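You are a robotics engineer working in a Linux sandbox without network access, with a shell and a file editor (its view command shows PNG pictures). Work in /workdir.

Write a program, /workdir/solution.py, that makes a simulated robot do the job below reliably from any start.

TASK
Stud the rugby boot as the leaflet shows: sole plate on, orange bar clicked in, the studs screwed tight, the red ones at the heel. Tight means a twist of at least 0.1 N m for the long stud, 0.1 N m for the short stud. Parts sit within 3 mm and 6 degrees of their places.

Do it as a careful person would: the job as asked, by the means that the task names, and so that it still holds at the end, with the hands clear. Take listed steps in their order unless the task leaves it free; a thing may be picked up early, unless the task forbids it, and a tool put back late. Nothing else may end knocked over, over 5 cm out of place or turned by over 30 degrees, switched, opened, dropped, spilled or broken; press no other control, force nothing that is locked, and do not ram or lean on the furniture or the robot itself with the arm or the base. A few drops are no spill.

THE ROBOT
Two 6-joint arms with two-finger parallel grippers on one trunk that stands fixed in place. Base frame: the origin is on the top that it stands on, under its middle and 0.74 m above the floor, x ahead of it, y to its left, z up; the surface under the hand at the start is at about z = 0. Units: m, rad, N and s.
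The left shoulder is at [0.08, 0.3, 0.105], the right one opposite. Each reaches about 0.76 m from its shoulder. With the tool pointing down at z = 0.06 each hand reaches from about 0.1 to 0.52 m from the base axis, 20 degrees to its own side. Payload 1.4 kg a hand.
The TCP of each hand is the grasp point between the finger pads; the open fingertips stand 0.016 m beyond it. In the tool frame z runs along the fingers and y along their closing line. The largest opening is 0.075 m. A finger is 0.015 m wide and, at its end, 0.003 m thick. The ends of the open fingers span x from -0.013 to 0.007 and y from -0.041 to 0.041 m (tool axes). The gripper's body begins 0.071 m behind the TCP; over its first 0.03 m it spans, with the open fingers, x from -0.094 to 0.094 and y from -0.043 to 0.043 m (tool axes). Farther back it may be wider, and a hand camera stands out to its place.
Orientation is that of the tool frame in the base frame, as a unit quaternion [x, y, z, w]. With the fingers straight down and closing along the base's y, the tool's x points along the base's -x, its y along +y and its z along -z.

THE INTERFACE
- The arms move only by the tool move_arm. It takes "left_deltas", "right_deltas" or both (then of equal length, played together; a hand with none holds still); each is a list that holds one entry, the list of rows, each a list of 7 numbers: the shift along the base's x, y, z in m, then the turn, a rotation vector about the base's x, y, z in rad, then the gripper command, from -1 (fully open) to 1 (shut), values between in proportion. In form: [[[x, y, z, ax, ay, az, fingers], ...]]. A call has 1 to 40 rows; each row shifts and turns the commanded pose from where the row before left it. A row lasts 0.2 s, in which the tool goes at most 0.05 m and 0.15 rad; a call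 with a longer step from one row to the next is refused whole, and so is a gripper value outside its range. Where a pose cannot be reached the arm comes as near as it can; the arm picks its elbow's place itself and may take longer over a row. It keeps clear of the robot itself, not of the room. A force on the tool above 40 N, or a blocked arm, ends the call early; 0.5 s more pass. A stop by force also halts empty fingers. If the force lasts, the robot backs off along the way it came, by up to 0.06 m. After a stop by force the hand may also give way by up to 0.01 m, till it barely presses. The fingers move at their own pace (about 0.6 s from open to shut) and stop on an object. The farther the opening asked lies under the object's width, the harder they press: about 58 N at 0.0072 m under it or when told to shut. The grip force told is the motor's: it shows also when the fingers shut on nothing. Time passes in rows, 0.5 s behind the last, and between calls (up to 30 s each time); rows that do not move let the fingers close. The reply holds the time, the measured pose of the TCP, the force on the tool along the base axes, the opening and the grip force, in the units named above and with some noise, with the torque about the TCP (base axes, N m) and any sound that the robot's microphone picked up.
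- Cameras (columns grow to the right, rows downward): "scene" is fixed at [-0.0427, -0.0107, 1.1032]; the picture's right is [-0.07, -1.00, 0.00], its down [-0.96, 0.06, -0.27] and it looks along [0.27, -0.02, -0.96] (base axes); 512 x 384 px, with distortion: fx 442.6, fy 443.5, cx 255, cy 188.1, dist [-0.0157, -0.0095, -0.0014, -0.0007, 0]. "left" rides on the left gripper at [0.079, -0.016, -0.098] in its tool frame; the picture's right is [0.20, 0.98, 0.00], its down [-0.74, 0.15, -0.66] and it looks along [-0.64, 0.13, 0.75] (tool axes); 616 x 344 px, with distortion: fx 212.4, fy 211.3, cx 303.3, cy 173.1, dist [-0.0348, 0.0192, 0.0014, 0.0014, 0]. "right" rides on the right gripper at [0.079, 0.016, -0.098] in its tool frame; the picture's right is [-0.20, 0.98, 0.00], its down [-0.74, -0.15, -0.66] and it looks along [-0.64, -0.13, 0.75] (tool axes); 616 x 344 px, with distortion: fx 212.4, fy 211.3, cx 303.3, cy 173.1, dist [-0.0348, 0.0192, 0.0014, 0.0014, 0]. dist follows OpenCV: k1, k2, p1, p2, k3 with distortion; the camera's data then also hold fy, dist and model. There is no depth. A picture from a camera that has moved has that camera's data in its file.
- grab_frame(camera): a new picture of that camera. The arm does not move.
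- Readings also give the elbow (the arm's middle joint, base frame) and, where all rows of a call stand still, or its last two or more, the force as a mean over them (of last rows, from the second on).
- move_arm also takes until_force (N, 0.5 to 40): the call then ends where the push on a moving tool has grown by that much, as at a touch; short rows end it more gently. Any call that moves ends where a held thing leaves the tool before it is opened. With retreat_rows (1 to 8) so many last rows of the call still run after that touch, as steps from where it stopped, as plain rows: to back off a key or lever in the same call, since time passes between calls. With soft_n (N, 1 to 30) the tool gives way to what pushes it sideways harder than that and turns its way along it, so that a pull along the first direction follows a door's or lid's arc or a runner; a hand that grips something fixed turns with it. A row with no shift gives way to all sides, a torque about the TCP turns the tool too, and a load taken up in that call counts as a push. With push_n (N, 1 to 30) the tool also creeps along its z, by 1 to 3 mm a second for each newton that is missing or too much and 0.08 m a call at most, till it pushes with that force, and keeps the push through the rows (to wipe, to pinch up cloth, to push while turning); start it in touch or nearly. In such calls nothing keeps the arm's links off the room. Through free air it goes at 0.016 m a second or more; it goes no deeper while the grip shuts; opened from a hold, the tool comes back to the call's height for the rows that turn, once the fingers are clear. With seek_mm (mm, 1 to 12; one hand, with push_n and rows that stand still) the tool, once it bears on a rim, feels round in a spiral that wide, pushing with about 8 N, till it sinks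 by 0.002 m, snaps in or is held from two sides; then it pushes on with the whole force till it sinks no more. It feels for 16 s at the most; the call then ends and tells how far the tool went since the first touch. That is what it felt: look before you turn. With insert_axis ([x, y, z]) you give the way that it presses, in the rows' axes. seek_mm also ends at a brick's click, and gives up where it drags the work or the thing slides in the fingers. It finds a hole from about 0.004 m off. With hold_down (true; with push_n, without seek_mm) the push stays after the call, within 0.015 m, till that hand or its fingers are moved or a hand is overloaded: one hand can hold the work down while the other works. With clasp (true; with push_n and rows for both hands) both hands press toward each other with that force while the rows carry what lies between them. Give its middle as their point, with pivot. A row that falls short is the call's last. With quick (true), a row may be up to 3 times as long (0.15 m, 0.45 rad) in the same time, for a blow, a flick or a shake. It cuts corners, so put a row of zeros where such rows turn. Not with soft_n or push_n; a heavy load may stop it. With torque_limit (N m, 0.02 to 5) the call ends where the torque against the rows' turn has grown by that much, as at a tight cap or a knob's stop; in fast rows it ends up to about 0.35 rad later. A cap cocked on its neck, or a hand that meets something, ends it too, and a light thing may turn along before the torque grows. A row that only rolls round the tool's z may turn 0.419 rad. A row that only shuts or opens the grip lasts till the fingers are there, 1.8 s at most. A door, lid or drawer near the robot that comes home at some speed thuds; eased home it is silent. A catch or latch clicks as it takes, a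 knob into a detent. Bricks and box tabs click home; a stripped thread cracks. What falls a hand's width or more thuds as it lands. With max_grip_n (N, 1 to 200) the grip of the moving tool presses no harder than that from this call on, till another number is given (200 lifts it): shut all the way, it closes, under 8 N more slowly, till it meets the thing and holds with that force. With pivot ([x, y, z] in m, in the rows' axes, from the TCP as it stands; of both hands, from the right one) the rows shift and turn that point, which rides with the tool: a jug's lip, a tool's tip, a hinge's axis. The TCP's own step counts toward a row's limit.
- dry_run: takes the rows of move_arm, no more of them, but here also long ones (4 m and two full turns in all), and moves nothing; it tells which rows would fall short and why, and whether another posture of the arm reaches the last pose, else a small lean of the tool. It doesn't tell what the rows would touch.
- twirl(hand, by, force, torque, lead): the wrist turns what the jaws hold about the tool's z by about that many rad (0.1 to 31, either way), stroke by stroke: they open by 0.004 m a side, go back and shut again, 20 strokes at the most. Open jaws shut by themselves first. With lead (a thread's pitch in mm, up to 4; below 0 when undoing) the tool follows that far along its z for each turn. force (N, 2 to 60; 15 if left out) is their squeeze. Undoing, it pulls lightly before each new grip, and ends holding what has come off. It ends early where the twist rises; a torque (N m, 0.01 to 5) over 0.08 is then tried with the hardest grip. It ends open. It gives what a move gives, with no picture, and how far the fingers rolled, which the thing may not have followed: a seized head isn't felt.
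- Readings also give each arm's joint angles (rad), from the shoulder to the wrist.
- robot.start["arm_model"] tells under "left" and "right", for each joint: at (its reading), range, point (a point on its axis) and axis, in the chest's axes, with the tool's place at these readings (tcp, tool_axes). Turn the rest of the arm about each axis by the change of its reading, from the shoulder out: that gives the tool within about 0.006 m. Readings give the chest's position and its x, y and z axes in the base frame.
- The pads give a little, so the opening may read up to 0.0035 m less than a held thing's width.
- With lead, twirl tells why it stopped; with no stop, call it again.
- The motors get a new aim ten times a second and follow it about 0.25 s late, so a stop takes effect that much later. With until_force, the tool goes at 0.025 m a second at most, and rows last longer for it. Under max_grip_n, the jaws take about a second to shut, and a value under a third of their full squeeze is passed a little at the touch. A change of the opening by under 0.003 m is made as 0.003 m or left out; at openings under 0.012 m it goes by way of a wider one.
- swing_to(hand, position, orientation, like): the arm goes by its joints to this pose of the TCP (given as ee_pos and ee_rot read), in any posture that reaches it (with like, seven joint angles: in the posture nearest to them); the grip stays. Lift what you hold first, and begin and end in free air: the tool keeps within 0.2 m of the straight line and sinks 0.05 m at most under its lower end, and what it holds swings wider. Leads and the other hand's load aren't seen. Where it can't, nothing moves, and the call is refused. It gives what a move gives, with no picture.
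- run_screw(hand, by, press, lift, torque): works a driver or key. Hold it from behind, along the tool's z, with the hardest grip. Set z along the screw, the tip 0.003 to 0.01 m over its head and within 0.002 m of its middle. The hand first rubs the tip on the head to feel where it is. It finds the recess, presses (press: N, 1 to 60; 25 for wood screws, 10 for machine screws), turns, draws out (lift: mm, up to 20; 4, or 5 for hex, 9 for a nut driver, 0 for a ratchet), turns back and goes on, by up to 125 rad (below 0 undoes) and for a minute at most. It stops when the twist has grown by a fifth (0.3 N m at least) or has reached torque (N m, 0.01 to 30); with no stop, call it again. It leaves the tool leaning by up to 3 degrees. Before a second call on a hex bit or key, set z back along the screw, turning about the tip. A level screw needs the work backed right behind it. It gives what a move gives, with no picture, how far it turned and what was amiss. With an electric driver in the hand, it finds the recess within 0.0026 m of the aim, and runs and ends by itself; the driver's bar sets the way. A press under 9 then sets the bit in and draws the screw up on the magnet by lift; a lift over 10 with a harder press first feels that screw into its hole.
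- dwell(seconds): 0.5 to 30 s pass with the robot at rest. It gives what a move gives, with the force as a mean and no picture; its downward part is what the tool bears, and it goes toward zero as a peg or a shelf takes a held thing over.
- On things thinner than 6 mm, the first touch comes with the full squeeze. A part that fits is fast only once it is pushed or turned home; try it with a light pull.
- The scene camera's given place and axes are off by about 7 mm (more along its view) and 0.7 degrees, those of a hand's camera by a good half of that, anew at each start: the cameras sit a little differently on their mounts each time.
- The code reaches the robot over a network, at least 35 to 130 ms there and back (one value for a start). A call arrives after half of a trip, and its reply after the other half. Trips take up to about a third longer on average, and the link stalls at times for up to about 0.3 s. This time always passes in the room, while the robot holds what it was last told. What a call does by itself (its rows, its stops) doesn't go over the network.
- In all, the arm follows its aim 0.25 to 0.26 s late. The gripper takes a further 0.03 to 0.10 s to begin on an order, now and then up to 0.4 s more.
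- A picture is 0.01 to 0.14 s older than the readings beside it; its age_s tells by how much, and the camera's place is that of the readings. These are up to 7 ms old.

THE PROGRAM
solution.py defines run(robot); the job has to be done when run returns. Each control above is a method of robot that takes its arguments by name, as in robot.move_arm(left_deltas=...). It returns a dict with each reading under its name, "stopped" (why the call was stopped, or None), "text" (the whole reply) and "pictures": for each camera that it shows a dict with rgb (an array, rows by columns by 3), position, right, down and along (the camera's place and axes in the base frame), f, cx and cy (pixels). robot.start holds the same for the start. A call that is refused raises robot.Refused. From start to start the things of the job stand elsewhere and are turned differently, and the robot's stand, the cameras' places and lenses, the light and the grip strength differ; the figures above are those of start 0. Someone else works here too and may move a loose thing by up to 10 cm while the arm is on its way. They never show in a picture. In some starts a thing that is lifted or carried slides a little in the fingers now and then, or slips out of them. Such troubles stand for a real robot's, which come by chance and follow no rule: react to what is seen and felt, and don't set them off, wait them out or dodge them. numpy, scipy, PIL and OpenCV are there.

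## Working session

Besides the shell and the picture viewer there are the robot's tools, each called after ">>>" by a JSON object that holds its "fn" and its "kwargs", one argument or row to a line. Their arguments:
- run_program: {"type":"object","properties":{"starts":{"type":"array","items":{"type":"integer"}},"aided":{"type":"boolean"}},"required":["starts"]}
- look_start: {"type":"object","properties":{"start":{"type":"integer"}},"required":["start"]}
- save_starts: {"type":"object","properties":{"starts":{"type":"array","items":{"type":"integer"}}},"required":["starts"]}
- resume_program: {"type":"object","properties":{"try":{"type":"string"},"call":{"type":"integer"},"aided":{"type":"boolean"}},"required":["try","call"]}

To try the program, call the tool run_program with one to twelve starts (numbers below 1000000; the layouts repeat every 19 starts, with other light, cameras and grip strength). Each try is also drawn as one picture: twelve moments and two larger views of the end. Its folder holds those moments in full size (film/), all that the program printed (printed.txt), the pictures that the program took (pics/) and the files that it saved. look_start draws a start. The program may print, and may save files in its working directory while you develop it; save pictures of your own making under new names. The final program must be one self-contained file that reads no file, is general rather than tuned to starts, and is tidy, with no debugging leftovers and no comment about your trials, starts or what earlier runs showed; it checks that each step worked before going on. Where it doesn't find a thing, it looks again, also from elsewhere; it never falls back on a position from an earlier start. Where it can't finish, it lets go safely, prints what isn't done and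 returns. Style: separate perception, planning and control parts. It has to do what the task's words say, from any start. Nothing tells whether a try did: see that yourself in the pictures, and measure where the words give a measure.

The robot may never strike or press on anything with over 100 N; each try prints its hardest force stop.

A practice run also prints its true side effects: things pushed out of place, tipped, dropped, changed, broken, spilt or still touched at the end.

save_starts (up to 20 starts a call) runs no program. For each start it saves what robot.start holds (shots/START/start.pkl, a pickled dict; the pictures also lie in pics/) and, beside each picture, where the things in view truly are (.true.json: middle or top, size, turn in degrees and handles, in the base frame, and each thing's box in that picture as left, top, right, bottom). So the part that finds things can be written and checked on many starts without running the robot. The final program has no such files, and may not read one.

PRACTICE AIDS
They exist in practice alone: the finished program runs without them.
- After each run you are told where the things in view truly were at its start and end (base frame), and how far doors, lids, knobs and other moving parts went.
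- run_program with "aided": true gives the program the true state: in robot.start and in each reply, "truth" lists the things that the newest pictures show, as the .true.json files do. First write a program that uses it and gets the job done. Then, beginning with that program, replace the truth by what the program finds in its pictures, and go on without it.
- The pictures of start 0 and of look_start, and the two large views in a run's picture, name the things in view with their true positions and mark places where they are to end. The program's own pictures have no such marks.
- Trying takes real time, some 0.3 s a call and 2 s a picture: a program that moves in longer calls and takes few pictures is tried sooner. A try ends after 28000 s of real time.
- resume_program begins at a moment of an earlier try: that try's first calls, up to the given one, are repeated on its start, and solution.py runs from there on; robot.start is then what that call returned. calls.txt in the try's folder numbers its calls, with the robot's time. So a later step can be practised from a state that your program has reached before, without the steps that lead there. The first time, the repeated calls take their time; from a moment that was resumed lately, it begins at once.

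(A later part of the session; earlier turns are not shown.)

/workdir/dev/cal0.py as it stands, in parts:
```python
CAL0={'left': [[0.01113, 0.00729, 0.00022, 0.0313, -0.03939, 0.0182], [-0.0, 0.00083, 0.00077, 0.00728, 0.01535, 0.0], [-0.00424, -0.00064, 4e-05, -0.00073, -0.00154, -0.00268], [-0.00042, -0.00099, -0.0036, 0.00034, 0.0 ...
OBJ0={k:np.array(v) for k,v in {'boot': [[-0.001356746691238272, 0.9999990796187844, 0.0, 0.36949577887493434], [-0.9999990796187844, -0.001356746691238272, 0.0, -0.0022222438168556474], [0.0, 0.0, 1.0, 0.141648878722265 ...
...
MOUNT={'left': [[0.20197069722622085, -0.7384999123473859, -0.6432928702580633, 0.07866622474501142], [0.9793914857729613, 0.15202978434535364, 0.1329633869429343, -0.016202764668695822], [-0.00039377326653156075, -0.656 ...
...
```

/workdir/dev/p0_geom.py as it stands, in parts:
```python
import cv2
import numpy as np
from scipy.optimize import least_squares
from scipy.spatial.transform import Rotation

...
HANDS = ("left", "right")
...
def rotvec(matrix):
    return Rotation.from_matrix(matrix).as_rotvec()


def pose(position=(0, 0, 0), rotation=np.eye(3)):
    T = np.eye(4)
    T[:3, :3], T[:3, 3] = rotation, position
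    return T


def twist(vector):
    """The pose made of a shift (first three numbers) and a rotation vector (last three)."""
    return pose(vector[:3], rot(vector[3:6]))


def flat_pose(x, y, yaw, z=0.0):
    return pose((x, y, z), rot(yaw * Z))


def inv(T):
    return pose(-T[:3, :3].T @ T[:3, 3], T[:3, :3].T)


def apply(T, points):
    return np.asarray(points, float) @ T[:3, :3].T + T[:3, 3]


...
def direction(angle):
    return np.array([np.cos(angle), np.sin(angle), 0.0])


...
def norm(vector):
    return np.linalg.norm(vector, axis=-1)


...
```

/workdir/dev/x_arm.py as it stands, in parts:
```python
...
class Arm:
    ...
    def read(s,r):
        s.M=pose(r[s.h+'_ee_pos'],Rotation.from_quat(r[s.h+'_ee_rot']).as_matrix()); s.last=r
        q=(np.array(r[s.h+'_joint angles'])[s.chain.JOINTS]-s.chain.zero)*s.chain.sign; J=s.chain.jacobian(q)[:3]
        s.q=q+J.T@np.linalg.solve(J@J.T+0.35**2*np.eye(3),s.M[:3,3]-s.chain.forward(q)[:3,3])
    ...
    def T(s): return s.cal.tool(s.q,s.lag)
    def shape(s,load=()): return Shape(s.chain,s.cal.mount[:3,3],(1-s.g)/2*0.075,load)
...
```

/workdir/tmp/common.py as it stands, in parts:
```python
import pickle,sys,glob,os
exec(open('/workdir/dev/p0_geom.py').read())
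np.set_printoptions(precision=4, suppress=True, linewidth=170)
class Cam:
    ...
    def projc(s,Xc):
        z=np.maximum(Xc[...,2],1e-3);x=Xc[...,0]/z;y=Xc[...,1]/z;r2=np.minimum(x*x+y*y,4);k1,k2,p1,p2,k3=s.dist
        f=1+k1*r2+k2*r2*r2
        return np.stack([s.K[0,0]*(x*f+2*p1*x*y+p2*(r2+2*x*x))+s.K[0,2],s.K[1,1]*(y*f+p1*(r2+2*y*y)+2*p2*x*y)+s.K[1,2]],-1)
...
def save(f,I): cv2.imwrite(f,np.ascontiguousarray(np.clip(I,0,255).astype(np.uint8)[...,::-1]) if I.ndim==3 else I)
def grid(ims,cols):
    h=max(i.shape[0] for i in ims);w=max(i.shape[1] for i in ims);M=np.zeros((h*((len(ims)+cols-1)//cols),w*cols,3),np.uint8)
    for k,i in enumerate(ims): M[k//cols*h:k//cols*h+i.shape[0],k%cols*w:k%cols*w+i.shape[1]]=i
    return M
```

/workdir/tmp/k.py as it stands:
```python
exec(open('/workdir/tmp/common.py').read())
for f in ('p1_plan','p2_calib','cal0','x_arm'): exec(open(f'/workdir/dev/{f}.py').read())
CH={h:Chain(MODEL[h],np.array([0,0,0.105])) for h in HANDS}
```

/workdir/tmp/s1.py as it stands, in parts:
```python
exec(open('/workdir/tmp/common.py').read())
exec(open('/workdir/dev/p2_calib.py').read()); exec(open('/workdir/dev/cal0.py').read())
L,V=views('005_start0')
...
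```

View /workdir/tmp/a.png

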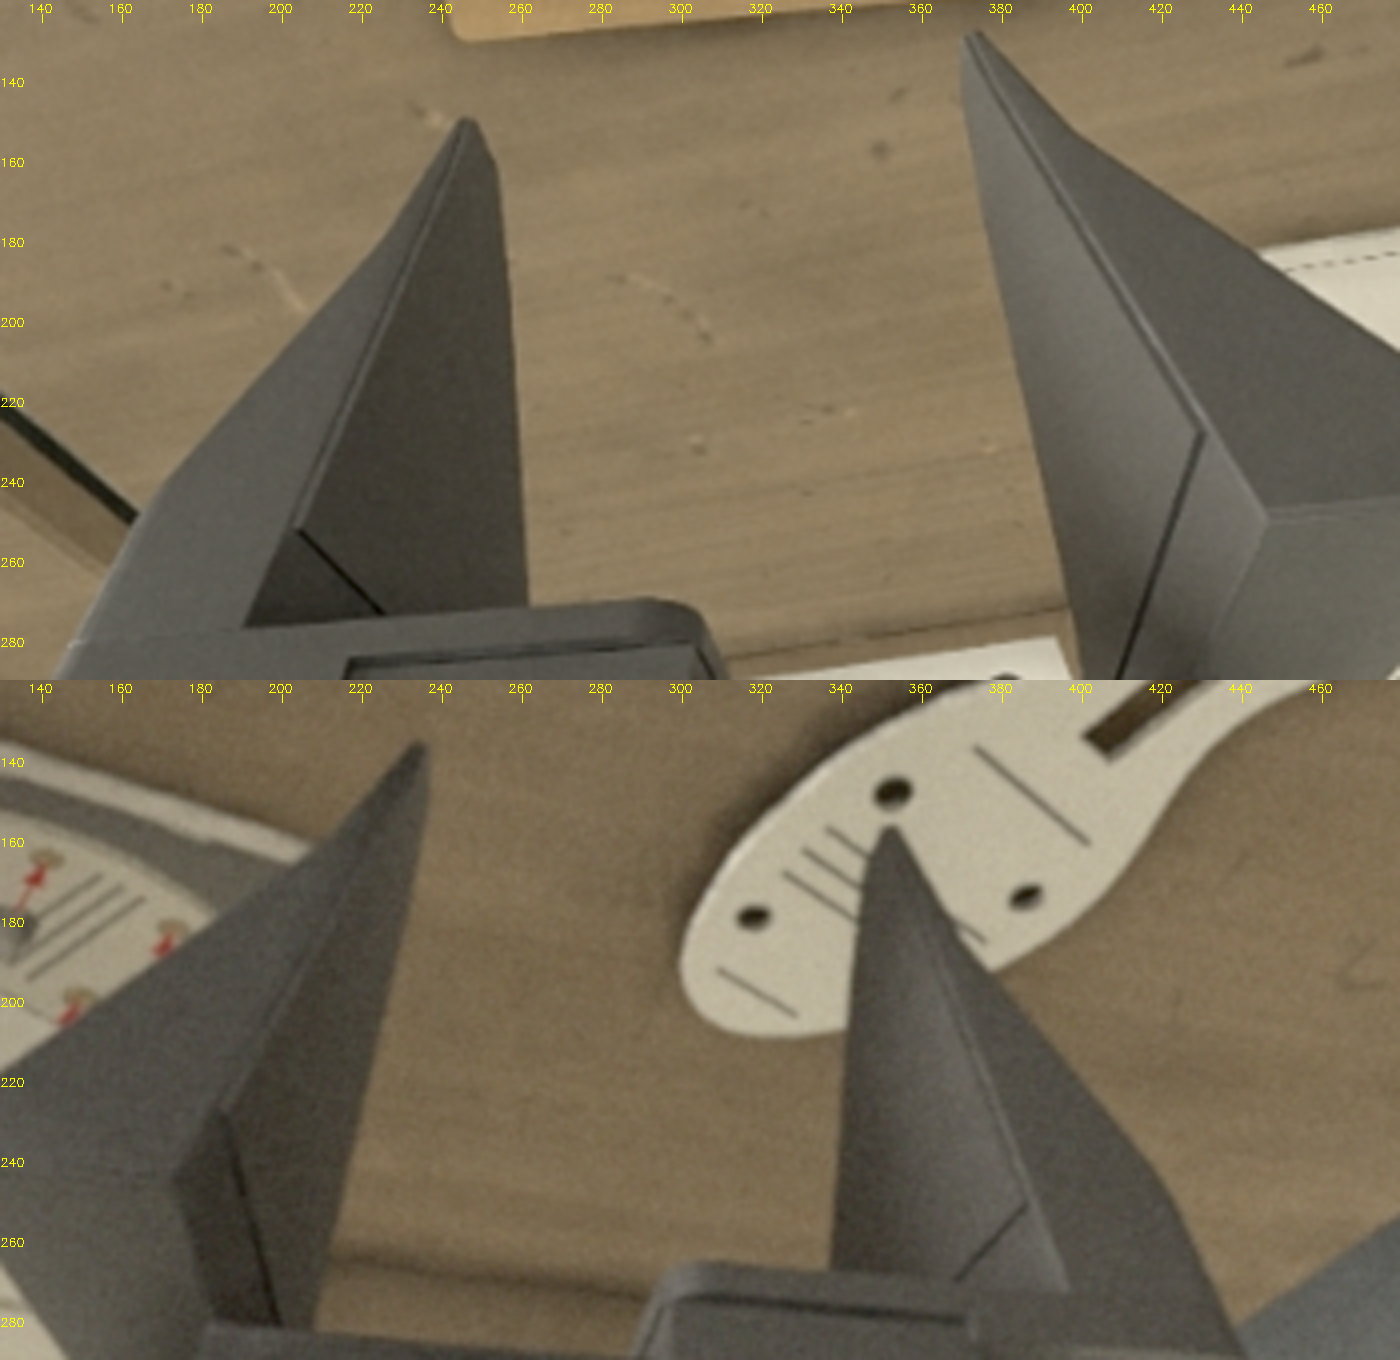

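```bash
cd /workdir && cat > tmp/s5.py <<'E'
exec(open('/workdir/tmp/k.py').read())
st=pickle.load(open('shots/3/start.pkl','rb')); c=Cam(st['pictures']['right']); M=np.array(MOUNT['right']); print(st['right_opening'])
def bp(px,axis,val):
    r=cv2.undistortPoints(np.array([[px]],float),c.K,c.dist)[0,0]; d=M[:3,:3]@np.r_[r,1]; o=M[:3,3]; return ((o+d*(val-o[axis])/d[axis])*1000).round(1)
for s,inner,front,outer in ((1,[(370,131),(371,147),(399,288)],[(373,131),(430,227),(446,249)],[(376,129),(398,152),(480,208)]),(-1,[(249,150),(254,161),(262,270)],[(245,153),(204,252),(191,276)],[(243,151),(224,181),(170,240),(147,283)])):
    print('inner',[bp(p,1,s*0.0375) for p in inner]); print('front',[bp(p,1,s*0.0375) for p in front]); print('outer',[bp(p,0,0.005) for p in outer])
# mean pictures
ims=[]
for h in HANDS:
    A=[]
    for s in range(19):
        st=pickle.load(open(f'shots/{s}/start.pkl','rb')); c=Cam(st['pictures'][h]); 
        u,v=np.meshgrid(np.arange(616),np.arange(344)); P=np.stack([(u-308)/212,(v-172)/212,np.ones_like(u)],-1); uv=c.projc(P).astype(np.float32)
        A.append(cv2.remap(c.rgb,uv[...,0],uv[...,1],cv2.INTER_LINEAR))
        if h=='right': print(s,c.K[0,0],c.K[1,1],c.K[:2,2],c.dist,c.rgb.shape)
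    ims.append(cv2.resize(np.median(A,0)*1.5,None,fx=2,fy=2))
save('tmp/a.png',grid([np.clip(i,0,255) for i in ims],1))
P=np.load('tmp/mean_plate0.npy');Bm=np.load('tmp/mean_boot-0.004.npy');print(P.shape,P.max())
save('tmp/b.png',np.vstack([np.nan_to_num(P),np.nan_to_num(Bm)*1.5]))
E
python tmp/s5.py
```

```text
0.075
inner [array([21. , 37.5, -6.5]), array([12.7, 37.5, -8.5]), array([-28.2,  37.5, -60.9])]
front [array([ 24.3,  37.5, -12.3]), array([ 29.8,  37.5, -67.9]), array([ 31.7,  37.5, -74.7])]
outer [array([ 5. , 47.3, 19.9]), array([ 5. , 52.1, -6.3]), array([  5. ,  68.5, -47.2])]
inner [array([  4.1, -37.5,  23.1]), array([ -5.8, -37.5,  23.1]), array([-49.3, -37.5, -36.5])]
front [array([  7.2, -37.5,  15.4]), array([ 10.9, -37.5, -56.1]), array([ 13. , -37.5, -66.2])]
outer [array([  5. , -41.3,  21.8]), array([  5. , -46.5,  -7.3]), array([  5. , -62.9, -44.3]), array([  5. , -63.1, -63.6])]
0 212.4 211.3 [303.3 173.1] [-0.0348  0.0192  0.0014  0.0014  0.    ] (344, 616, 3)
1 212.4 211.3 [303.3 173.1] [-0.0348  0.0192  0.0014  0.0014  0.    ] (344, 616, 3)
2 212.4 211.3 [303.3 173.1] [-0.0348  0.0192  0.0014  0.0014  0.    ] (344, 616, 3)
3 212.4 211.3 [303.3 173.1] [-0.0348  0.0192  0.0014  0.0014  0.    ] (344, 616, 3)
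4 212.4 211.3 [303.3 173.1] [-0.0348  0.0192  0.0014  0.0014  0.    ] (344, 616, 3)
5 212.4 211.3 [303.3 173.1] [-0.0348  0.0192  0.0014  0.0014  0.    ] (344, 616, 3)
6 212.4 211.3 [303.3 173.1] [-0.0348  0.0192  0.0014  0.0014  0.    ] (344, 616, 3)
7 212.4 211.3 [303.3 173.1] [-0.0348  0.0192  0.0014  0.0014  0.    ] (344, 616, 3)
8 212.4 211.3 [303.3 173.1] [-0.0348  0.0192  0.0014  0.0014  0.    ] (344, 616, 3)
9 212.4 211.3 [303.3 173.1] [-0.0348  0.0192  0.0014  0.0014  0.    ] (344, 616, 3)
10 212.4 211.3 [303.3 173.1] [-0.0348  0.0192  0.0014  0.0014  0.    ] (344, 616, 3)
11 212.4 211.3 [303.3 173.1] [-0.0348  0.0192  0.0014  0.0014  0.    ] (344, 616, 3)
12 212.4 211.3 [303.3 173.1] [-0.0348  0.0192  0.0014  0.0014  0.    ] (344, 616, 3)
13 212.4 211.3 [303.3 173.1] [-0.0348  0.0192  0.0014  0.0014  0.    ] (344, 616, 3)
14 212.4 211.3 [303.3 173.1] [-0.0348  0.0192  0.0014  0.0014  0.    ] (344, 616, 3)
15 212.4 211.3 [303.3 173.1] [-0.0348  0.0192  0.0014  0.0014  0.    ] (344, 616, 3)
16 212.4 211.3 [303.3 173.1] [-0.0348  0.0192  0.0014  0.0014  0.    ] (344, 616, 3)
17 212.4 211.3 [303.3 173.1] [-0.0348  0.0192  0.0014  0.0014  0.    ] (344, 616, 3)
18 212.4 211.3 [303.3 173.1] [-0.0348  0.0192  0.0014  0.0014  0.    ] (344, 616, 3)
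(600, 1600, 3) 149.62405
```

View /workdir/tmp/b.png

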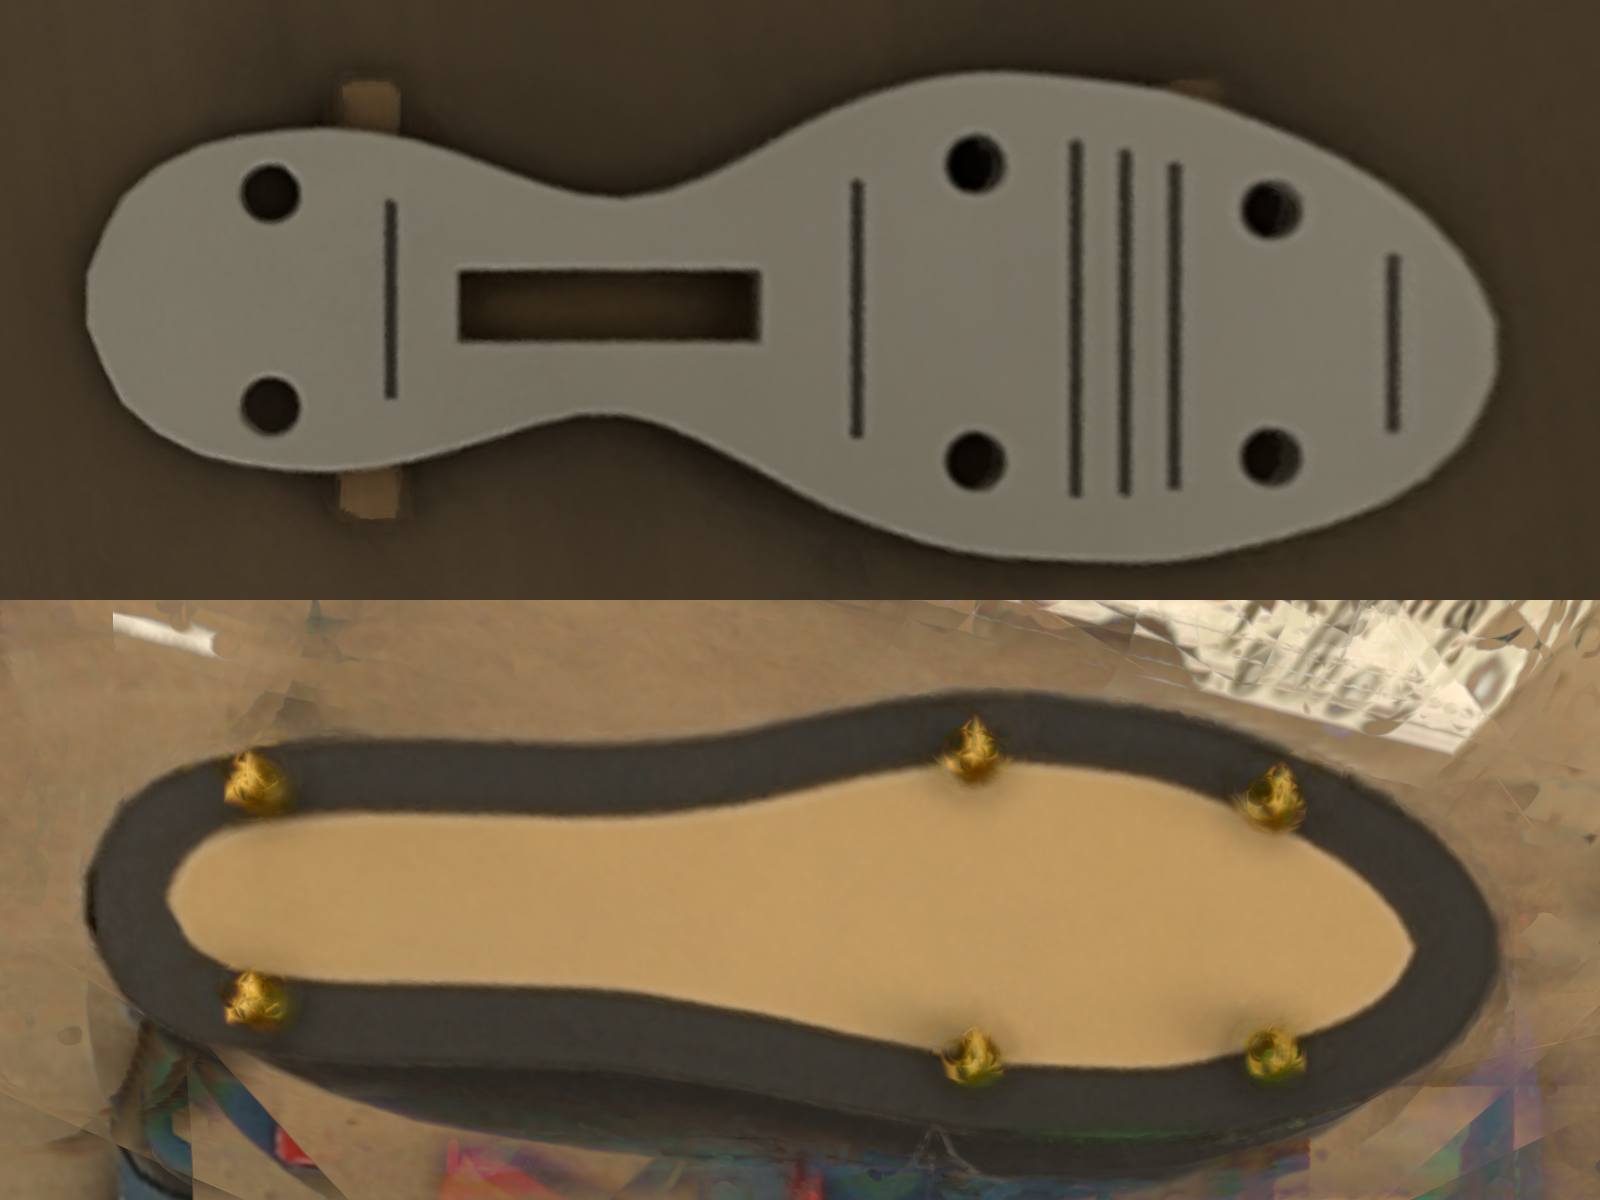

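View /workdir/tmp/a.png

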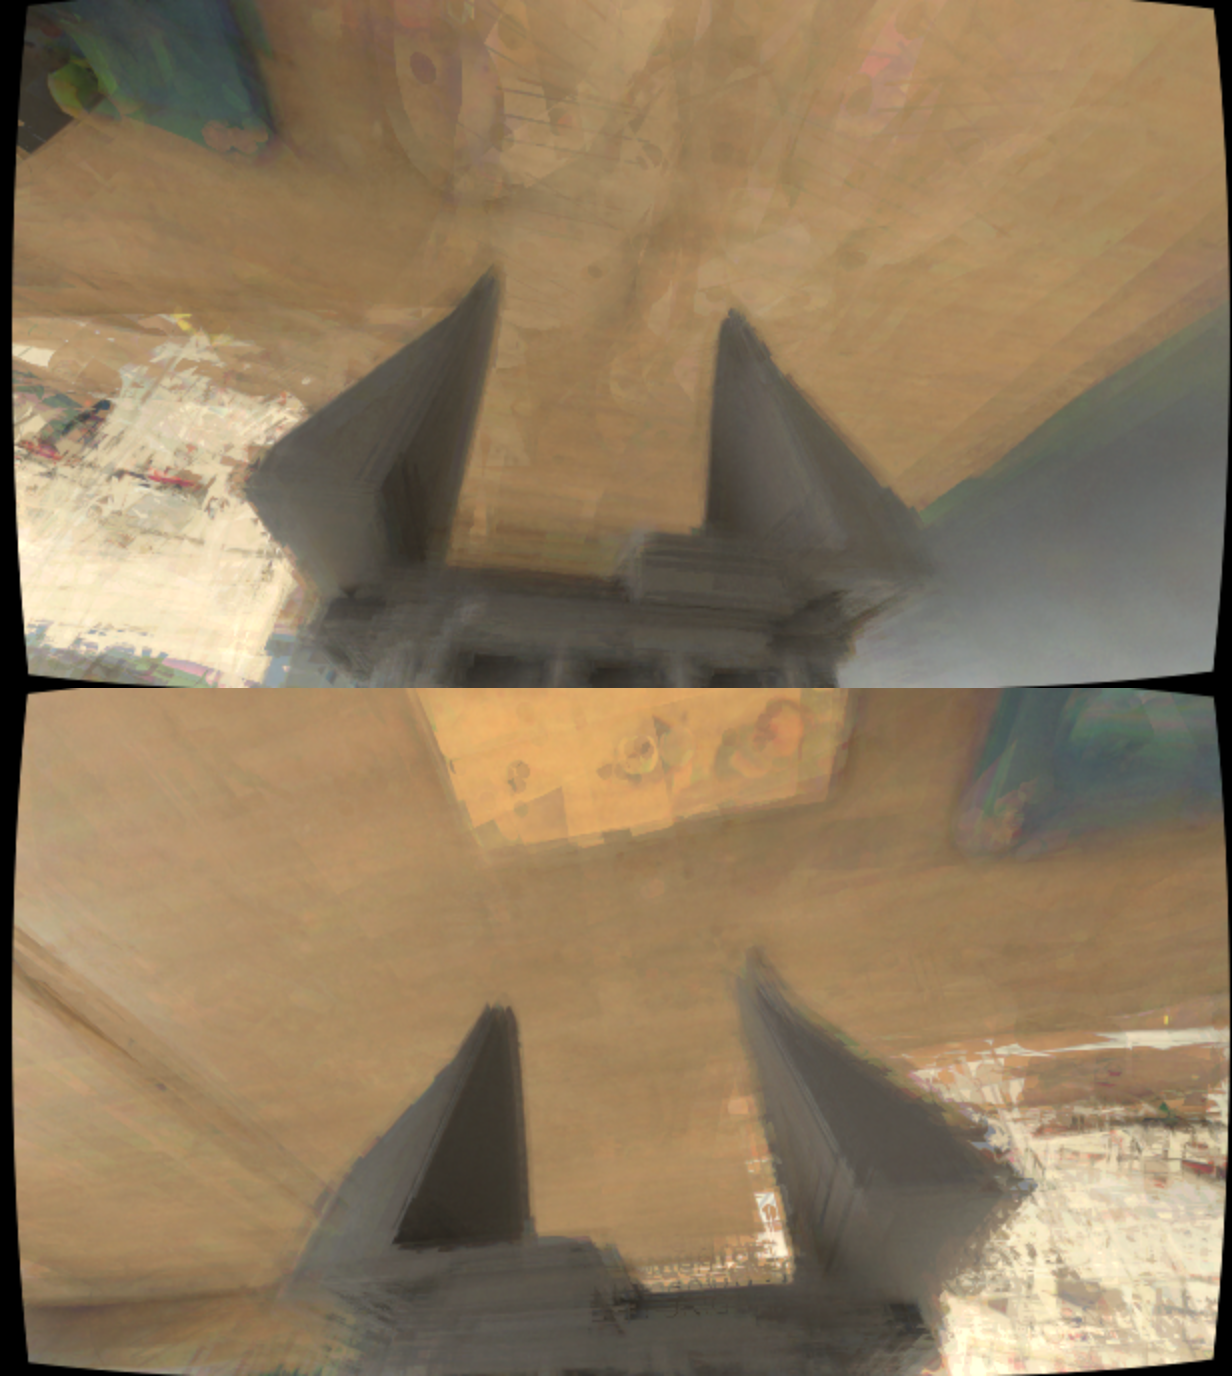

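```bash
cd /workdir && cat > dev/p3_vision.py <<'E'

# ======================================================================================
# Perception: pictures, edge models and their fit
# ======================================================================================

MM = 0.001
# Corners (mm) of one finger, with y from its pad, and of the gripper's body.
FINGER_HULL = MM * np.array([(5, 0, 17), (-8, 0, 17), (5, 3, 17), (6, 9, -8), (11, 24, -50), (11, 0, -60),
                             (11, 24, -70), (-52, 0, -37), (-52, 0, -70)])
BODY_HULL = MM * np.array([(x, y, z) for x, z in ((10, -62), (-40, -55), (10, -95)) for y in (-60, 60)])


class View:
    """One picture with the camera's data. Poses named M are those of things in the camera's frame."""

    def __init__(self, picture):
        self.rgb = cv2.GaussianBlur(np.asarray(picture["rgb"], np.float32), (0, 0), 0.6)
        self.focal = np.array([picture["f"], picture.get("fy", picture["f"])])
        self.centre = np.array([picture["cx"], picture["cy"]])
        self.dist = np.array(picture.get("dist", [0] * 5), float)
        self.open = np.zeros(self.rgb.shape[:2], np.float32)
        self.open[2:-2, 2:-2] = 1

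    def project(self, points):
        depth = np.maximum(points[..., 2], 1e-3)
        x, y = np.clip(points[..., 0] / depth, -3, 3), np.clip(points[..., 1] / depth, -3, 3)
        k1, k2, p1, p2, k3 = self.dist
        r2 = np.minimum(x * x + y * y, 3.5)
        gain = 1 + r2 * (k1 + r2 * (k2 + r2 * k3))
        bent = np.stack([x * gain + 2 * p1 * x * y + p2 * (r2 + 2 * x * x),
                         y * gain + 2 * p2 * x * y + p1 * (r2 + 2 * y * y)], axis=-1)
        return np.where(points[..., 2:] > 0.005, bent * self.focal + self.centre, -999.0)

    def rays(self, pixels):
        K = np.array([[self.focal[0], 0, self.centre[0]], [0, self.focal[1], self.centre[1]], [0, 0, 1]])
        flat = cv2.undistortPoints(np.reshape(pixels, (-1, 1, 2)).astype(float), K, self.dist)[:, 0]
        return np.c_[flat, np.ones(len(flat))]

    def sample(self, image, pixels):
        grid = np.asarray(pixels, np.float32).reshape(len(pixels), -1, 2)
        values = cv2.remap(image, grid, None, cv2.INTER_LINEAR)
        return values.reshape(pixels.shape[:-1] + image.shape[2:])

    def sees(self, pixels):
        return self.sample(self.open, pixels) > 0.99

    def silhouette(self, corners, grow=0):
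        """The picture's pixels that a convex body with these corners (camera frame) covers."""
        mask = np.zeros(self.open.shape, np.uint8)
        corners = corners[corners[:, 2] > 0.01]
        if len(corners) >= 3:
            share = np.linspace(0, 1, 5)[:, None, None, None]
            points = (share * corners[:, None] + (1 - share) * corners).reshape(-1, 3)
            cv2.fillConvexPoly(mask, cv2.convexHull(np.round(self.project(points)).astype(np.int32)), 1)
        return cv2.dilate(mask, np.ones((2 * grow + 1,) * 2, np.uint8)) > 0

    def without(self, bodies, grow=1):
        """The same view with what these convex bodies hide marked as unseen."""
        view = copy.copy(self)
        view.open = self.open.copy()
        for corners in bodies:
            view.open[self.silhouette(corners, grow)] = 0
        return view


def hand_bodies(opening):
    """Corners of the two fingers and of the gripper's body in the tool frame."""
    finger = FINGER_HULL + (0, opening / 2, 0)
    return [finger, finger * (1, -1, 1), BODY_HULL]


class Edges:
    """Points on edges, the edges' directions, and the colour by which the left side outshines the right."""

    def __init__(self, points, along, colour):
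        self.points, self.along, self.colour = points, along, np.broadcast_to(colour, points.shape)

    def __add__(self, other):
        return Edges(*(np.vstack(pair) for pair in zip(self.parts(), other.parts())))

    def __getitem__(self, which):
        return Edges(*(part[which] for part in self.parts()))

    def parts(self):
        return self.points, self.along, self.colour

    def moved(self, T):
        return Edges(apply(T, self.points), self.along @ T[:3, :3].T, self.colour)

    def seen_from(self, eye):
        return self


def line_edges(corners, spacing, colour=(0, 0, 0), closed=False):
    corners = np.array(corners, float)
    if corners.shape[1] == 2:
        corners = np.c_[corners, np.zeros(len(corners))]
    points, along = [], []
    for a, b in list(zip(corners, np.roll(corners, -1, axis=0)))[:None if closed else -1]:
        count = max(1, round(norm(b - a) / spacing))
        points += [a + (b - a) * (k + 0.5) / count for k in range(count)]
        along += [(b - a) / norm(b - a)] * count
    return Edges(np.array(points), np.array(along), colour)


def hole_edges(centres, radius, colour, count=10):
    out = np.array([direction(angle) for angle in np.arange(count) * 2 * np.pi / count])
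    points = np.array(centres)[:, None] + radius * out
    return Edges(points.reshape(-1, 3), np.tile(np.cross(out, Z), (len(centres), 1)), colour)


class Slab:
    """A flat thing: its outline, which shows at its lower side where its wall is in sight, and its marks."""

    def __init__(self, outline, thickness, marks):
        self.outline, self.thickness, self.marks = outline, thickness, marks

    def seen_from(self, eye):
        points, along, colour = self.outline.parts()
        walled = (np.cross(along, Z) * (eye - points)).sum(1) > 0
        return Edges(points - self.thickness * walled[:, None] * Z, along, colour) + self.marks


def edge_pixels(view, edges, M):
    """Where edges lie in the picture, and the unit vectors across them toward their right side."""
    points = apply(M, edges.points)
    pixels = view.project(points)
    step = view.project(points + 1e-4 * edges.along @ M[:3, :3].T) - pixels
    return pixels, step[:, ::-1] * (-1, 1) / (norm(step)[:, None] + 1e-12)


def match_edges(view, edges, M, reach, faint=2.0):
    """For each edge point in sight, the shift (px) across the edge to the likeliest step in the picture."""
    pixels, across = edge_pixels(view, edges, M)
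    offsets = np.arange(-reach - 1, reach + 1.01, 0.5)
    ladder = pixels[:, None] + offsets[:, None] * across[:, None]
    profile, seen = view.sample(view.rgb, ladder), view.sees(ladder)
    slope = profile[:, :-2] - profile[:, 2:]
    strength = norm(slope) * (np.einsum("nmc,nc->nm", slope, edges.colour) >= 0)
    before, peak, after = strength[:, :-2], strength[:, 1:-1], strength[:, 2:]
    offsets = offsets[2:-2]
    merit = np.sqrt(peak) * np.exp(-0.5 * (offsets / (0.8 * reach)) ** 2)
    merit *= (peak >= before) & (peak > after) & (peak > faint) & seen[:, :-4] & seen[:, 4:]
    best = np.arange(len(pixels)), merit.argmax(1)
    bend = np.minimum(before[best] - 2 * peak[best] + after[best], -1e-6)
    shift = offsets[best[1]] + 0.25 * (before[best] - after[best]) / bend
    return pixels, across, shift, np.where(merit[best] > 0, peak[best], 0), seen[:, len(offsets) // 2 + 2]


@dataclass
class Fit:
    """A thing's pose in a camera's frame, the covariance of its twist, and how much of it matched."""
    M: np.ndarray
    cover: np.ndarray
    matched: int
    share: float


def track(view, model, M, spread, reaches=(6, 3, 2, 1.5), noise=0.5):
    """Fit a model's edges to the picture, from a pose M whose twist is known within `spread`."""
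    start, bias = M, 0.0
    prior = np.diag(np.r_[1 / np.square(spread), 1 / 0.25 ** 2])
    for reach in reaches:
        edges = model.seen_from(inv(M)[:3, 3])
        pixels, across, shift, strength, seen = match_edges(view, edges, M, reach)
        aim = pixels + shift[:, None] * across
        for _ in range(3):
            points = apply(M, edges.points)
            depth = np.maximum(points[:, 2:], 0.005)
            gain = across * view.focal / depth
            gain = np.c_[gain, -(gain * points[:, :2]).sum(1, keepdims=True) / depth] @ M[:3, :3]
            J = np.c_[gain, np.cross(edges.points, gain), edges.colour.any(1)]
            miss = ((aim - view.project(points)) * across).sum(1) - bias * J[:, 6]
            weight = strength / (strength + 4) / (1 + (miss / (0.35 * reach)) ** 2) ** 2 / noise ** 2
            information = J.T @ (weight[:, None] * J) + prior
            step = np.linalg.solve(information, J.T @ (weight * miss) - prior @ np.r_[untwist(inv(start) @ M), bias])
            M, bias = M @ twist(step), bias + step[6]
    matched = int(((strength > 0) & (abs(miss) < 0.7)).sum())
    return Fit(M, np.linalg.inv(information)[:6, :6], matched, matched / max(seen.sum(), 1))
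E
python - <<'E'
s=open('/workdir/dev/p0_geom.py').read()
s=s.replace("import cv2\nimport numpy as np\nfrom scipy.optimize import least_squares\n","import copy\nfrom dataclasses import dataclass\n\nimport cv2\nimport numpy as np\n")
s=s.replace('''def flat_pose(''','''def untwist(T):
    return np.concatenate([T[..., :3, 3], rotvec(T[..., :3, :3])], axis=-1)


def flat_pose(''')
s=s.replace('''def inv(T):
    return pose(-T[:3, :3].T @ T[:3, 3], T[:3, :3].T)''','''def inv(T):
    return np.linalg.inv(T)''')
open('/workdir/dev/p0_geom.py','w').write(s)
E
cat >> tmp/k.py <<'E'
from scipy.optimize import least_squares
exec(open('/workdir/dev/p3_vision.py').read())
def draw(view,model,M,img=None,s=2,col=(0,255,0)):
    if img is None: img=cv2.resize(np.clip(255*(view.rgb/255)**0.75,0,255).astype(np.uint8),None,fx=s,fy=s,interpolation=cv2.INTER_CUBIC)
    e=model.seen_from(inv(M)[:3,3]); p,a=edge_pixels(view,e,M)
    for u in p:
        if u[0]>0: cv2.circle(img,tuple(int(x) for x in ((u+0.5)*s-0.5)*16),12,col,-1,cv2.LINE_AA,4)
    return img
E
cat > tmp/l1.py <<'E'
exec(open('/workdir/tmp/k.py').read())
def fingers(V,opening):
    V=V*MM+(0,opening/2,0); col=(1,0,-0.7)
    def one(V): return line_edges(V[:3],0.003,col)+line_edges(V[3:][::-1],0.003,col)
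    a=one(V); b=one(V*(1,-1,1)); 
    return Edges(a.points,-a.along,col)+b
V0=np.array([(5,0,16),(-8,0,16),(-40,0,-28),(5,3,16),(7,9,-8),(10,22,-42)],float)
data=[]
for s in range(19):
    st=pickle.load(open(f'shots/{s}/start.pkl','rb'))
    for h in HANDS: data.append((h,View(st['pictures'][h])))
# grid init then track
def locate(v,h,E):
    best=None
    for dx in (-4,0,4):
        for dy in (-4,0,4):
            M=inv(np.array(MOUNT[h])@twist([dx*MM,dy*MM,0,0,0,0]))
            f=track(v,E,M,[0.005]*3+[0.012]*3,(8,5,3,2,1.5))
            if best is None or f.matched>best.matched: best=f
    return best
V=V0.copy()
for it in range(5):
    E=fingers(V,0.075); F=[locate(v,h,E) for h,v in data] if it<2 else [track(v,E,f.M,[0.005]*3+[0.012]*3,(2,1.5)) for (h,v),f in zip(data,F)]
    print([round(f.share,2) for f in F])
    obs=[]
    for (h,v),f in zip(data,F):
        p,a,sh,stn,seen=match_edges(v,E,f.M,6 if it<2 else 2.5); obs.append((p+sh[:,None]*a,a,stn>0))
    # linear weights of the points on the vertices
    n=len(E.points)//2; W=np.zeros((n,6)); P=(E.points[:n]-(0,0.0375,0))/MM
    for i,p in enumerate(P):
        for a,b in ((0,1),(1,2),(3,4),(4,5)):
            t=(p-V[a])@(V[b]-V[a])/norm(V[b]-V[a])**2
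            if 0<t<1 and norm(V[a]+t*(V[b]-V[a])-p)<1e-6: W[i,a]=1-t;W[i,b]=t
    x0=np.r_[V.ravel(),np.concatenate([np.r_[untwist(inv(np.array(MOUNT[h]))@inv(f.M)),0] for (h,v),f in zip(data,F)])]
    def res(x):
        Vx=x[:18].reshape(6,3); P=W@Vx*MM+(0,0.0375,0); P=np.vstack([P,P*(1,-1,1)]); out=[(Vx-V0).ravel()/5,Vx[:3,1]/0.05]
        for k,((h,v),(aim,a,ok)) in enumerate(zip(data,obs)):
            t=x[18+7*k:25+7*k]; M=inv(np.array(MOUNT[h])@twist(t))
            r=(((aim-v.project(apply(M,P)))*a).sum(1)-t[6])*ok/0.4; out+= [r/np.sqrt(1+(r/(6 if it<2 else 2))**2),t/np.array([0.002]*3+[0.005]*3+[0.25])]
        return np.concatenate(out)
    r=least_squares(res,x0,x_scale=np.r_[np.ones(18),np.tile([MM]*3+[0.003]*3+[0.2],38)],max_nfev=6); V=r.x[:18].reshape(6,3); t=r.x[18:].reshape(-1,7)
    for k,f in enumerate(F): f.M=inv(np.array(MOUNT[data[k][0]])@twist(t[k]))
    print(V.round(2)); print(t[::2].mean(0)*1000,t[1::2].mean(0)*1000,t.std(0)*1000)
print(t[:2]*1000,np.array(CAL0['left'][3])*1000,np.array(CAL0['right'][3])*1000)
E=fingers(V,0.075); ims=[]
for k in (0,1,5,14):
    h,v=data[k]; I=draw(v,E,F[k].M,s=2); m=v.without([apply(F[k].M,b) for b in hand_bodies(0.075)]).open
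    cs,_=cv2.findContours(cv2.resize((m<0.5).astype(np.uint8),None,fx=2,fy=2),cv2.RETR_LIST,cv2.CHAIN_APPROX_NONE); cv2.drawContours(I,cs,-1,(255,0,0),1); ims.append(I[200:,200:1050])
save('tmp/a.png',grid(ims,2))
E
time python tmp/l1.py
```

```text
[np.float64(0.67), np.float64(0.71), np.float64(0.7), np.float64(0.61), np.float64(0.64), np.float64(0.51), np.float64(0.69), np.float64(0.68), np.float64(0.67), np.float64(0.73), np.float64(0.64), np.float64(0.64), np.float64(0.67), np.float64(0.63), np.float64(0.65), np.float64(0.61), np.float64(0.51), np.float64(0.63), np.float64(0.62), np.float64(0.64), np.float64(0.65), np.float64(0.64), np.float64(0.69), np.float64(0.67), np.float64(0.63), np.float64(0.63), np.float64(0.64), np.float64(0.62), np.float64(0.62), np.float64(0.69), np.float64(0.71), np.float64(0.71), np.float64(0.65), np.float64(0.67), np.float64(0.64), np.float64(0.61), np.float64(0.65), np.float64(0.67)]
[[  0.18   0.14  16.16]
 [ -8.32  -0.35  10.05]
 [-46.49   0.2  -41.73]
 [  7.93   2.29   9.21]
 [  8.66   5.9  -14.07]
 [  9.22  16.35 -41.01]]
[ 0.4004  0.1898 -1.7466 -0.169   2.1264 -6.9144 -9.1836] [ -1.4441  -0.1235   2.1524   2.2898   4.7727   4.16   -10.4338] [  2.5719   2.1111   4.6869   3.7809   5.2177   6.8559 111.4128]
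[np.float64(0.94), np.float64(0.96), np.float64(0.99), np.float64(0.96), np.float64(0.93), np.float64(0.89), np.float64(0.9), np.float64(0.99), np.float64(0.98), np.float64(0.93), np.float64(0.94), np.float64(0.95), np.float64(0.93), np.float64(0.93), np.float64(0.74), np.float64(0.93), np.float64(0.96), np.float64(0.96), np.float64(0.94), np.float64(0.93), np.float64(0.99), np.float64(0.98), np.float64(0.94), np.float64(0.92), np.float64(0.98), np.float64(0.96), np.float64(0.96), np.float64(0.93), np.float64(0.89), np.float64(0.94), np.float64(0.95), np.float64(1.0), np.float64(0.94), np.float64(0.98), np.float64(0.89), np.float64(0.96), np.float64(0.99), np.float64(0.88)]
[[ -4.01   0.02  13.54]
 [ -8.6   -0.41   9.41]
 [-33.7    0.39 -23.52]
 [  7.36   2.33  13.26]
 [  8.99   6.1  -15.24]
 [ 10.66  17.16 -46.33]]
[ 0.4253  0.4273 -1.9033  0.4507  1.8968 -8.065  17.3221] [ -1.2304  -0.2599   2.2578   1.7544   3.4225   5.8264 -44.7232] [  2.4592   2.0468   4.6971   3.3188   3.5964   7.9966 103.6735]
[np.float64(0.99), np.float64(0.96), np.float64(0.97), np.float64(1.0), np.float64(0.97), np.float64(0.89), np.float64(0.97), np.float64(1.0), np.float64(1.0), np.float64(0.97), np.float64(0.96), np.float64(0.99), np.float64(0.99), np.float64(0.95), np.float64(0.78), np.float64(0.91), np.float64(0.96), np.float64(0.99), np.float64(0.99), np.float64(0.97), np.float64(0.99), np.float64(0.97), np.float64(1.0), np.float64(0.95), np.float64(1.0), np.float64(0.99), np.float64(0.97), np.float64(0.92), np.float64(0.91), np.float64(1.0), np.float64(0.97), np.float64(0.96), np.float64(0.99), np.float64(0.99), np.float64(0.93), np.float64(0.99), np.float64(0.99), np.float64(0.99)]
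[[ -1.83   0.01  15.75]
 [-10.41  -0.12   8.03]
 [-19.75   0.09  -3.01]
 [  6.27   1.    25.11]
 [  6.97   7.22 -13.15]
 [  7.51  18.15 -40.8 ]]
[ 0.4709  0.5595 -2.0736 -0.1377  0.5926 -0.5476 20.6561] [ -0.5851  -0.2084   2.133    0.0299  -0.102    0.655  -27.801 ] [ 2.4542  2.181   4.6965  2.9152  2.8838  3.9065 97.3631]
[np.float64(0.89), np.float64(0.91), np.float64(0.84), np.float64(0.94), np.float64(0.84), np.float64(0.8), np.float64(0.89), np.float64(0.91), np.float64(0.94), np.float64(0.92), np.float64(0.91), np.float64(0.94), np.float64(0.86), np.float64(0.88), np.float64(0.67), np.float64(0.84), np.float64(0.91), np.float64(0.92), np.float64(0.89), np.float64(0.89), np.float64(0.89), np.float64(0.92), np.float64(0.89), np.float64(0.94), np.float64(0.94), np.float64(0.94), np.float64(0.88), np.float64(0.84), np.float64(0.88), np.float64(0.91), np.float64(0.91), np.float64(0.91), np.float64(0.91), np.float64(0.89), np.float64(0.86), np.float64(0.91), np.float64(0.94), np.float64(0.89)]
[[  3.25  -0.01  19.84]
 [ -9.21  -0.05   9.19]
 [-33.07   0.05 -20.52]
 [  6.42   2.96  13.05]
 [  7.3    7.13 -13.62]
 [  7.84  17.6  -40.21]]
[ 0.3896  0.4654 -1.9705  0.0336  1.2822 -1.3106 24.3373] [ -0.7445  -0.2761   2.1589   0.1553   0.7037   0.8603 -30.7485] [ 2.4512  2.161   4.6733  2.5199  2.793   4.0768 97.0572]
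[np.float64(0.89), np.float64(0.93), np.float64(0.86), np.float64(0.95), np.float64(0.92), np.float64(0.89), np.float64(0.92), np.float64(0.93), np.float64(0.91), np.float64(0.92), np.float64(0.89), np.float64(0.91), np.float64(0.88), np.float64(0.85), np.float64(0.73), np.float64(0.86), np.float64(0.92), np.float64(0.88), np.float64(0.88), np.float64(0.96), np.float64(0.91), np.float64(0.93), np.float64(0.91), np.float64(0.89), np.float64(0.89), np.float64(0.93), np.float64(0.89), np.float64(0.88), np.float64(0.88), np.float64(0.96), np.float64(0.89), np.float64(0.91), np.float64(0.89), np.float64(0.89), np.float64(0.84), np.float64(0.93), np.float64(0.92), np.float64(0.92)]
[[  2.58   0.03  15.75]
 [ -7.27  -0.19  11.8 ]
 [-40.22   0.15 -31.37]
 [  7.05   2.42  14.05]
 [  8.08   6.63 -14.3 ]
 [  9.2   16.73 -41.5 ]]
[ 0.475   0.4073 -1.9375 -0.0163  1.2311 -4.3329 30.8181] [ -0.9684  -0.2634   2.2348   1.2357   1.9944   3.2494 -43.4629] [  2.505    2.1358   4.691    2.9743   3.0892   5.369  101.3247]
[[-0.8911 -0.246  -5.1146  2.5916  3.5652 -3.567  15.1796]
 [ 3.0441 -0.0066  1.2482  4.4567  5.4872  0.6469  9.7602]] [-0.42 -0.99 -3.6   0.34  2.28  0.97] [ 4.09 -0.31  2.35  5.84  2.13  0.81]
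real	0m29.647s
user	0m35.874s
sys	0m0.391s
```

View /workdir/tmp/a.png

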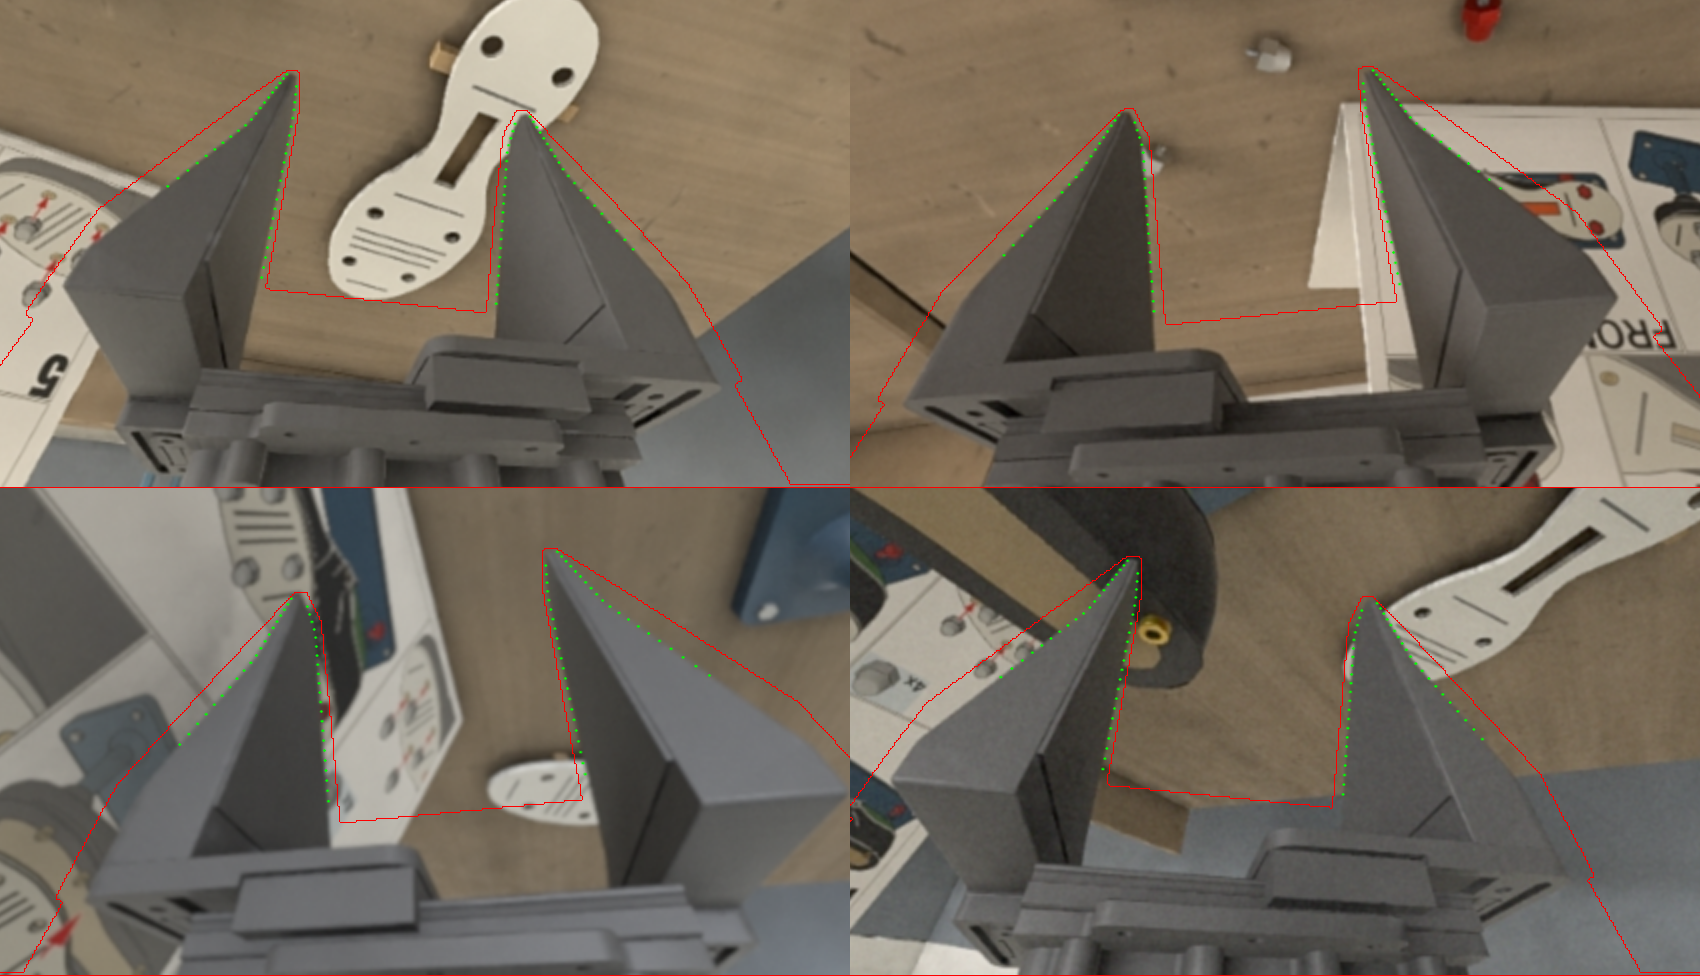

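```bash
cd /workdir && cat > tmp/l2.py <<'E'
exec(open('/workdir/tmp/k.py').read())
from scipy import ndimage as ni
def outline(mask,eps):
    c=max(cv2.findContours(mask.astype(np.uint8),cv2.RETR_EXTERNAL,cv2.CHAIN_APPROX_NONE)[0],key=len)
    c=cv2.approxPolyDP(c,eps,True)[:,0].astype(float); P=np.c_[-160+0.2*c[:,0],60-0.2*c[:,1]]*1.006
    if np.sum(P[:,0]*np.roll(P[:,1],-1)-P[:,1]*np.roll(P[:,0],-1))<0: P=P[::-1]
    return np.roll(P,-P[:,0].argmin(),0)
P=np.nan_to_num(np.load('tmp/mean_plate0.npy'));Bm=np.nan_to_num(np.load('tmp/mean_boot-0.004.npy'))
a=outline(ni.gaussian_filter(P[...,2],2)>62,1.8)
m=ni.gaussian_filter(Bm[...,0],2)>82; m[:150]=0; m[470:]=0
l,_=ni.label(ni.binary_opening(m,iterations=3)); m=l==l[300,800]
H=np.array([(-0.106,0.0212),(-0.106,-0.0212),(0.035,0.027),(0.035,-0.0322),(0.094,0.018),(0.094,-0.0313)])*1006
b=outline(m,2.2); b=b[norm(b[:,None]-H).min(1)>11]
for x in (a,b): print(len(x),[tuple(p) for p in x.round(1).tolist()])
E
python tmp/l2.py; python - <<'E'
exec(open('/workdir/dev/cal0.py').read().replace('np.array','list'))
print(OBJ0['holder'])
E
```

```text
57 [(-143.7, 2.4), (-143.5, -5.4), (-139.8, -14.3), (-136.4, -20.7), (-129.4, -26.8), (-119.1, -31.6), (-103.8, -34.2), (-92.6, -34.4), (-85.1, -33.8), (-73.6, -31.2), (-53.7, -24.9), (-45.3, -22.9), (-35.0, -22.9), (-28.0, -24.7), (-21.1, -27.6), (6.4, -42.1), (14.7, -45.3), (26.4, -49.1), (41.0, -51.7), (65.4, -52.7), (76.1, -52.3), (92.4, -49.1), (110.1, -43.9), (117.1, -41.0), (125.8, -36.0), (133.4, -28.6), (136.4, -23.5), (140.0, -14.5), (140.0, -4.4), (135.4, 5.4), (132.8, 9.7), (124.9, 17.9), (116.5, 24.1), (100.6, 32.6), (80.5, 40.4), (73.6, 42.3), (65.8, 43.5), (42.7, 45.9), (35.8, 45.9), (28.4, 45.1), (14.5, 41.4), (6.6, 38.4), (-19.9, 24.3), (-26.8, 21.9), (-34.6, 20.5),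 (-38.4, 20.5), (-46.7, 21.7), (-58.1, 25.4), (-70.2, 30.0), (-84.7, 33.6), (-98.6, 34.4), (-113.1, 33.0), (-120.5, 31.2), (-129.2, 27.0), (-135.4, 21.7), (-140.2, 13.5), (-143.5, 5.4)]
30 [(-127.2, 1.4), (-127.0, -1.0), (-123.3, -7.6), (-120.1, -10.5), (-114.7, -13.5), (-93.4, -16.3), (-41.0, -17.5), (-10.1, -22.1), (72.0, -33.6), (81.1, -32.2), (110.5, -23.5), (117.1, -19.3), (120.1, -16.3), (123.3, -10.3), (123.3, -9.1), (120.3, -3.2), (114.3, 3.4), (107.8, 8.5), (78.3, 22.1), (70.2, 24.5), (57.5, 26.6), (12.7, 24.9), (-6.8, 20.1), (-26.2, 17.3), (-48.5, 16.5), (-63.4, 17.3), (-91.5, 17.5), (-115.5, 14.1), (-119.9, 11.9), (-125.1, 6.2)]
[[1.7896412477175984e-05, 0.9999999998398592, 0.0, 0.3199526614809561], [-0.9999999998398592, 1.7896412477175984e-05, 0.0, -0.2799707602364115], [0.0, 0.0, 1.0, 0.015], [0.0, 0.0, 0.0, 1.0]]
```

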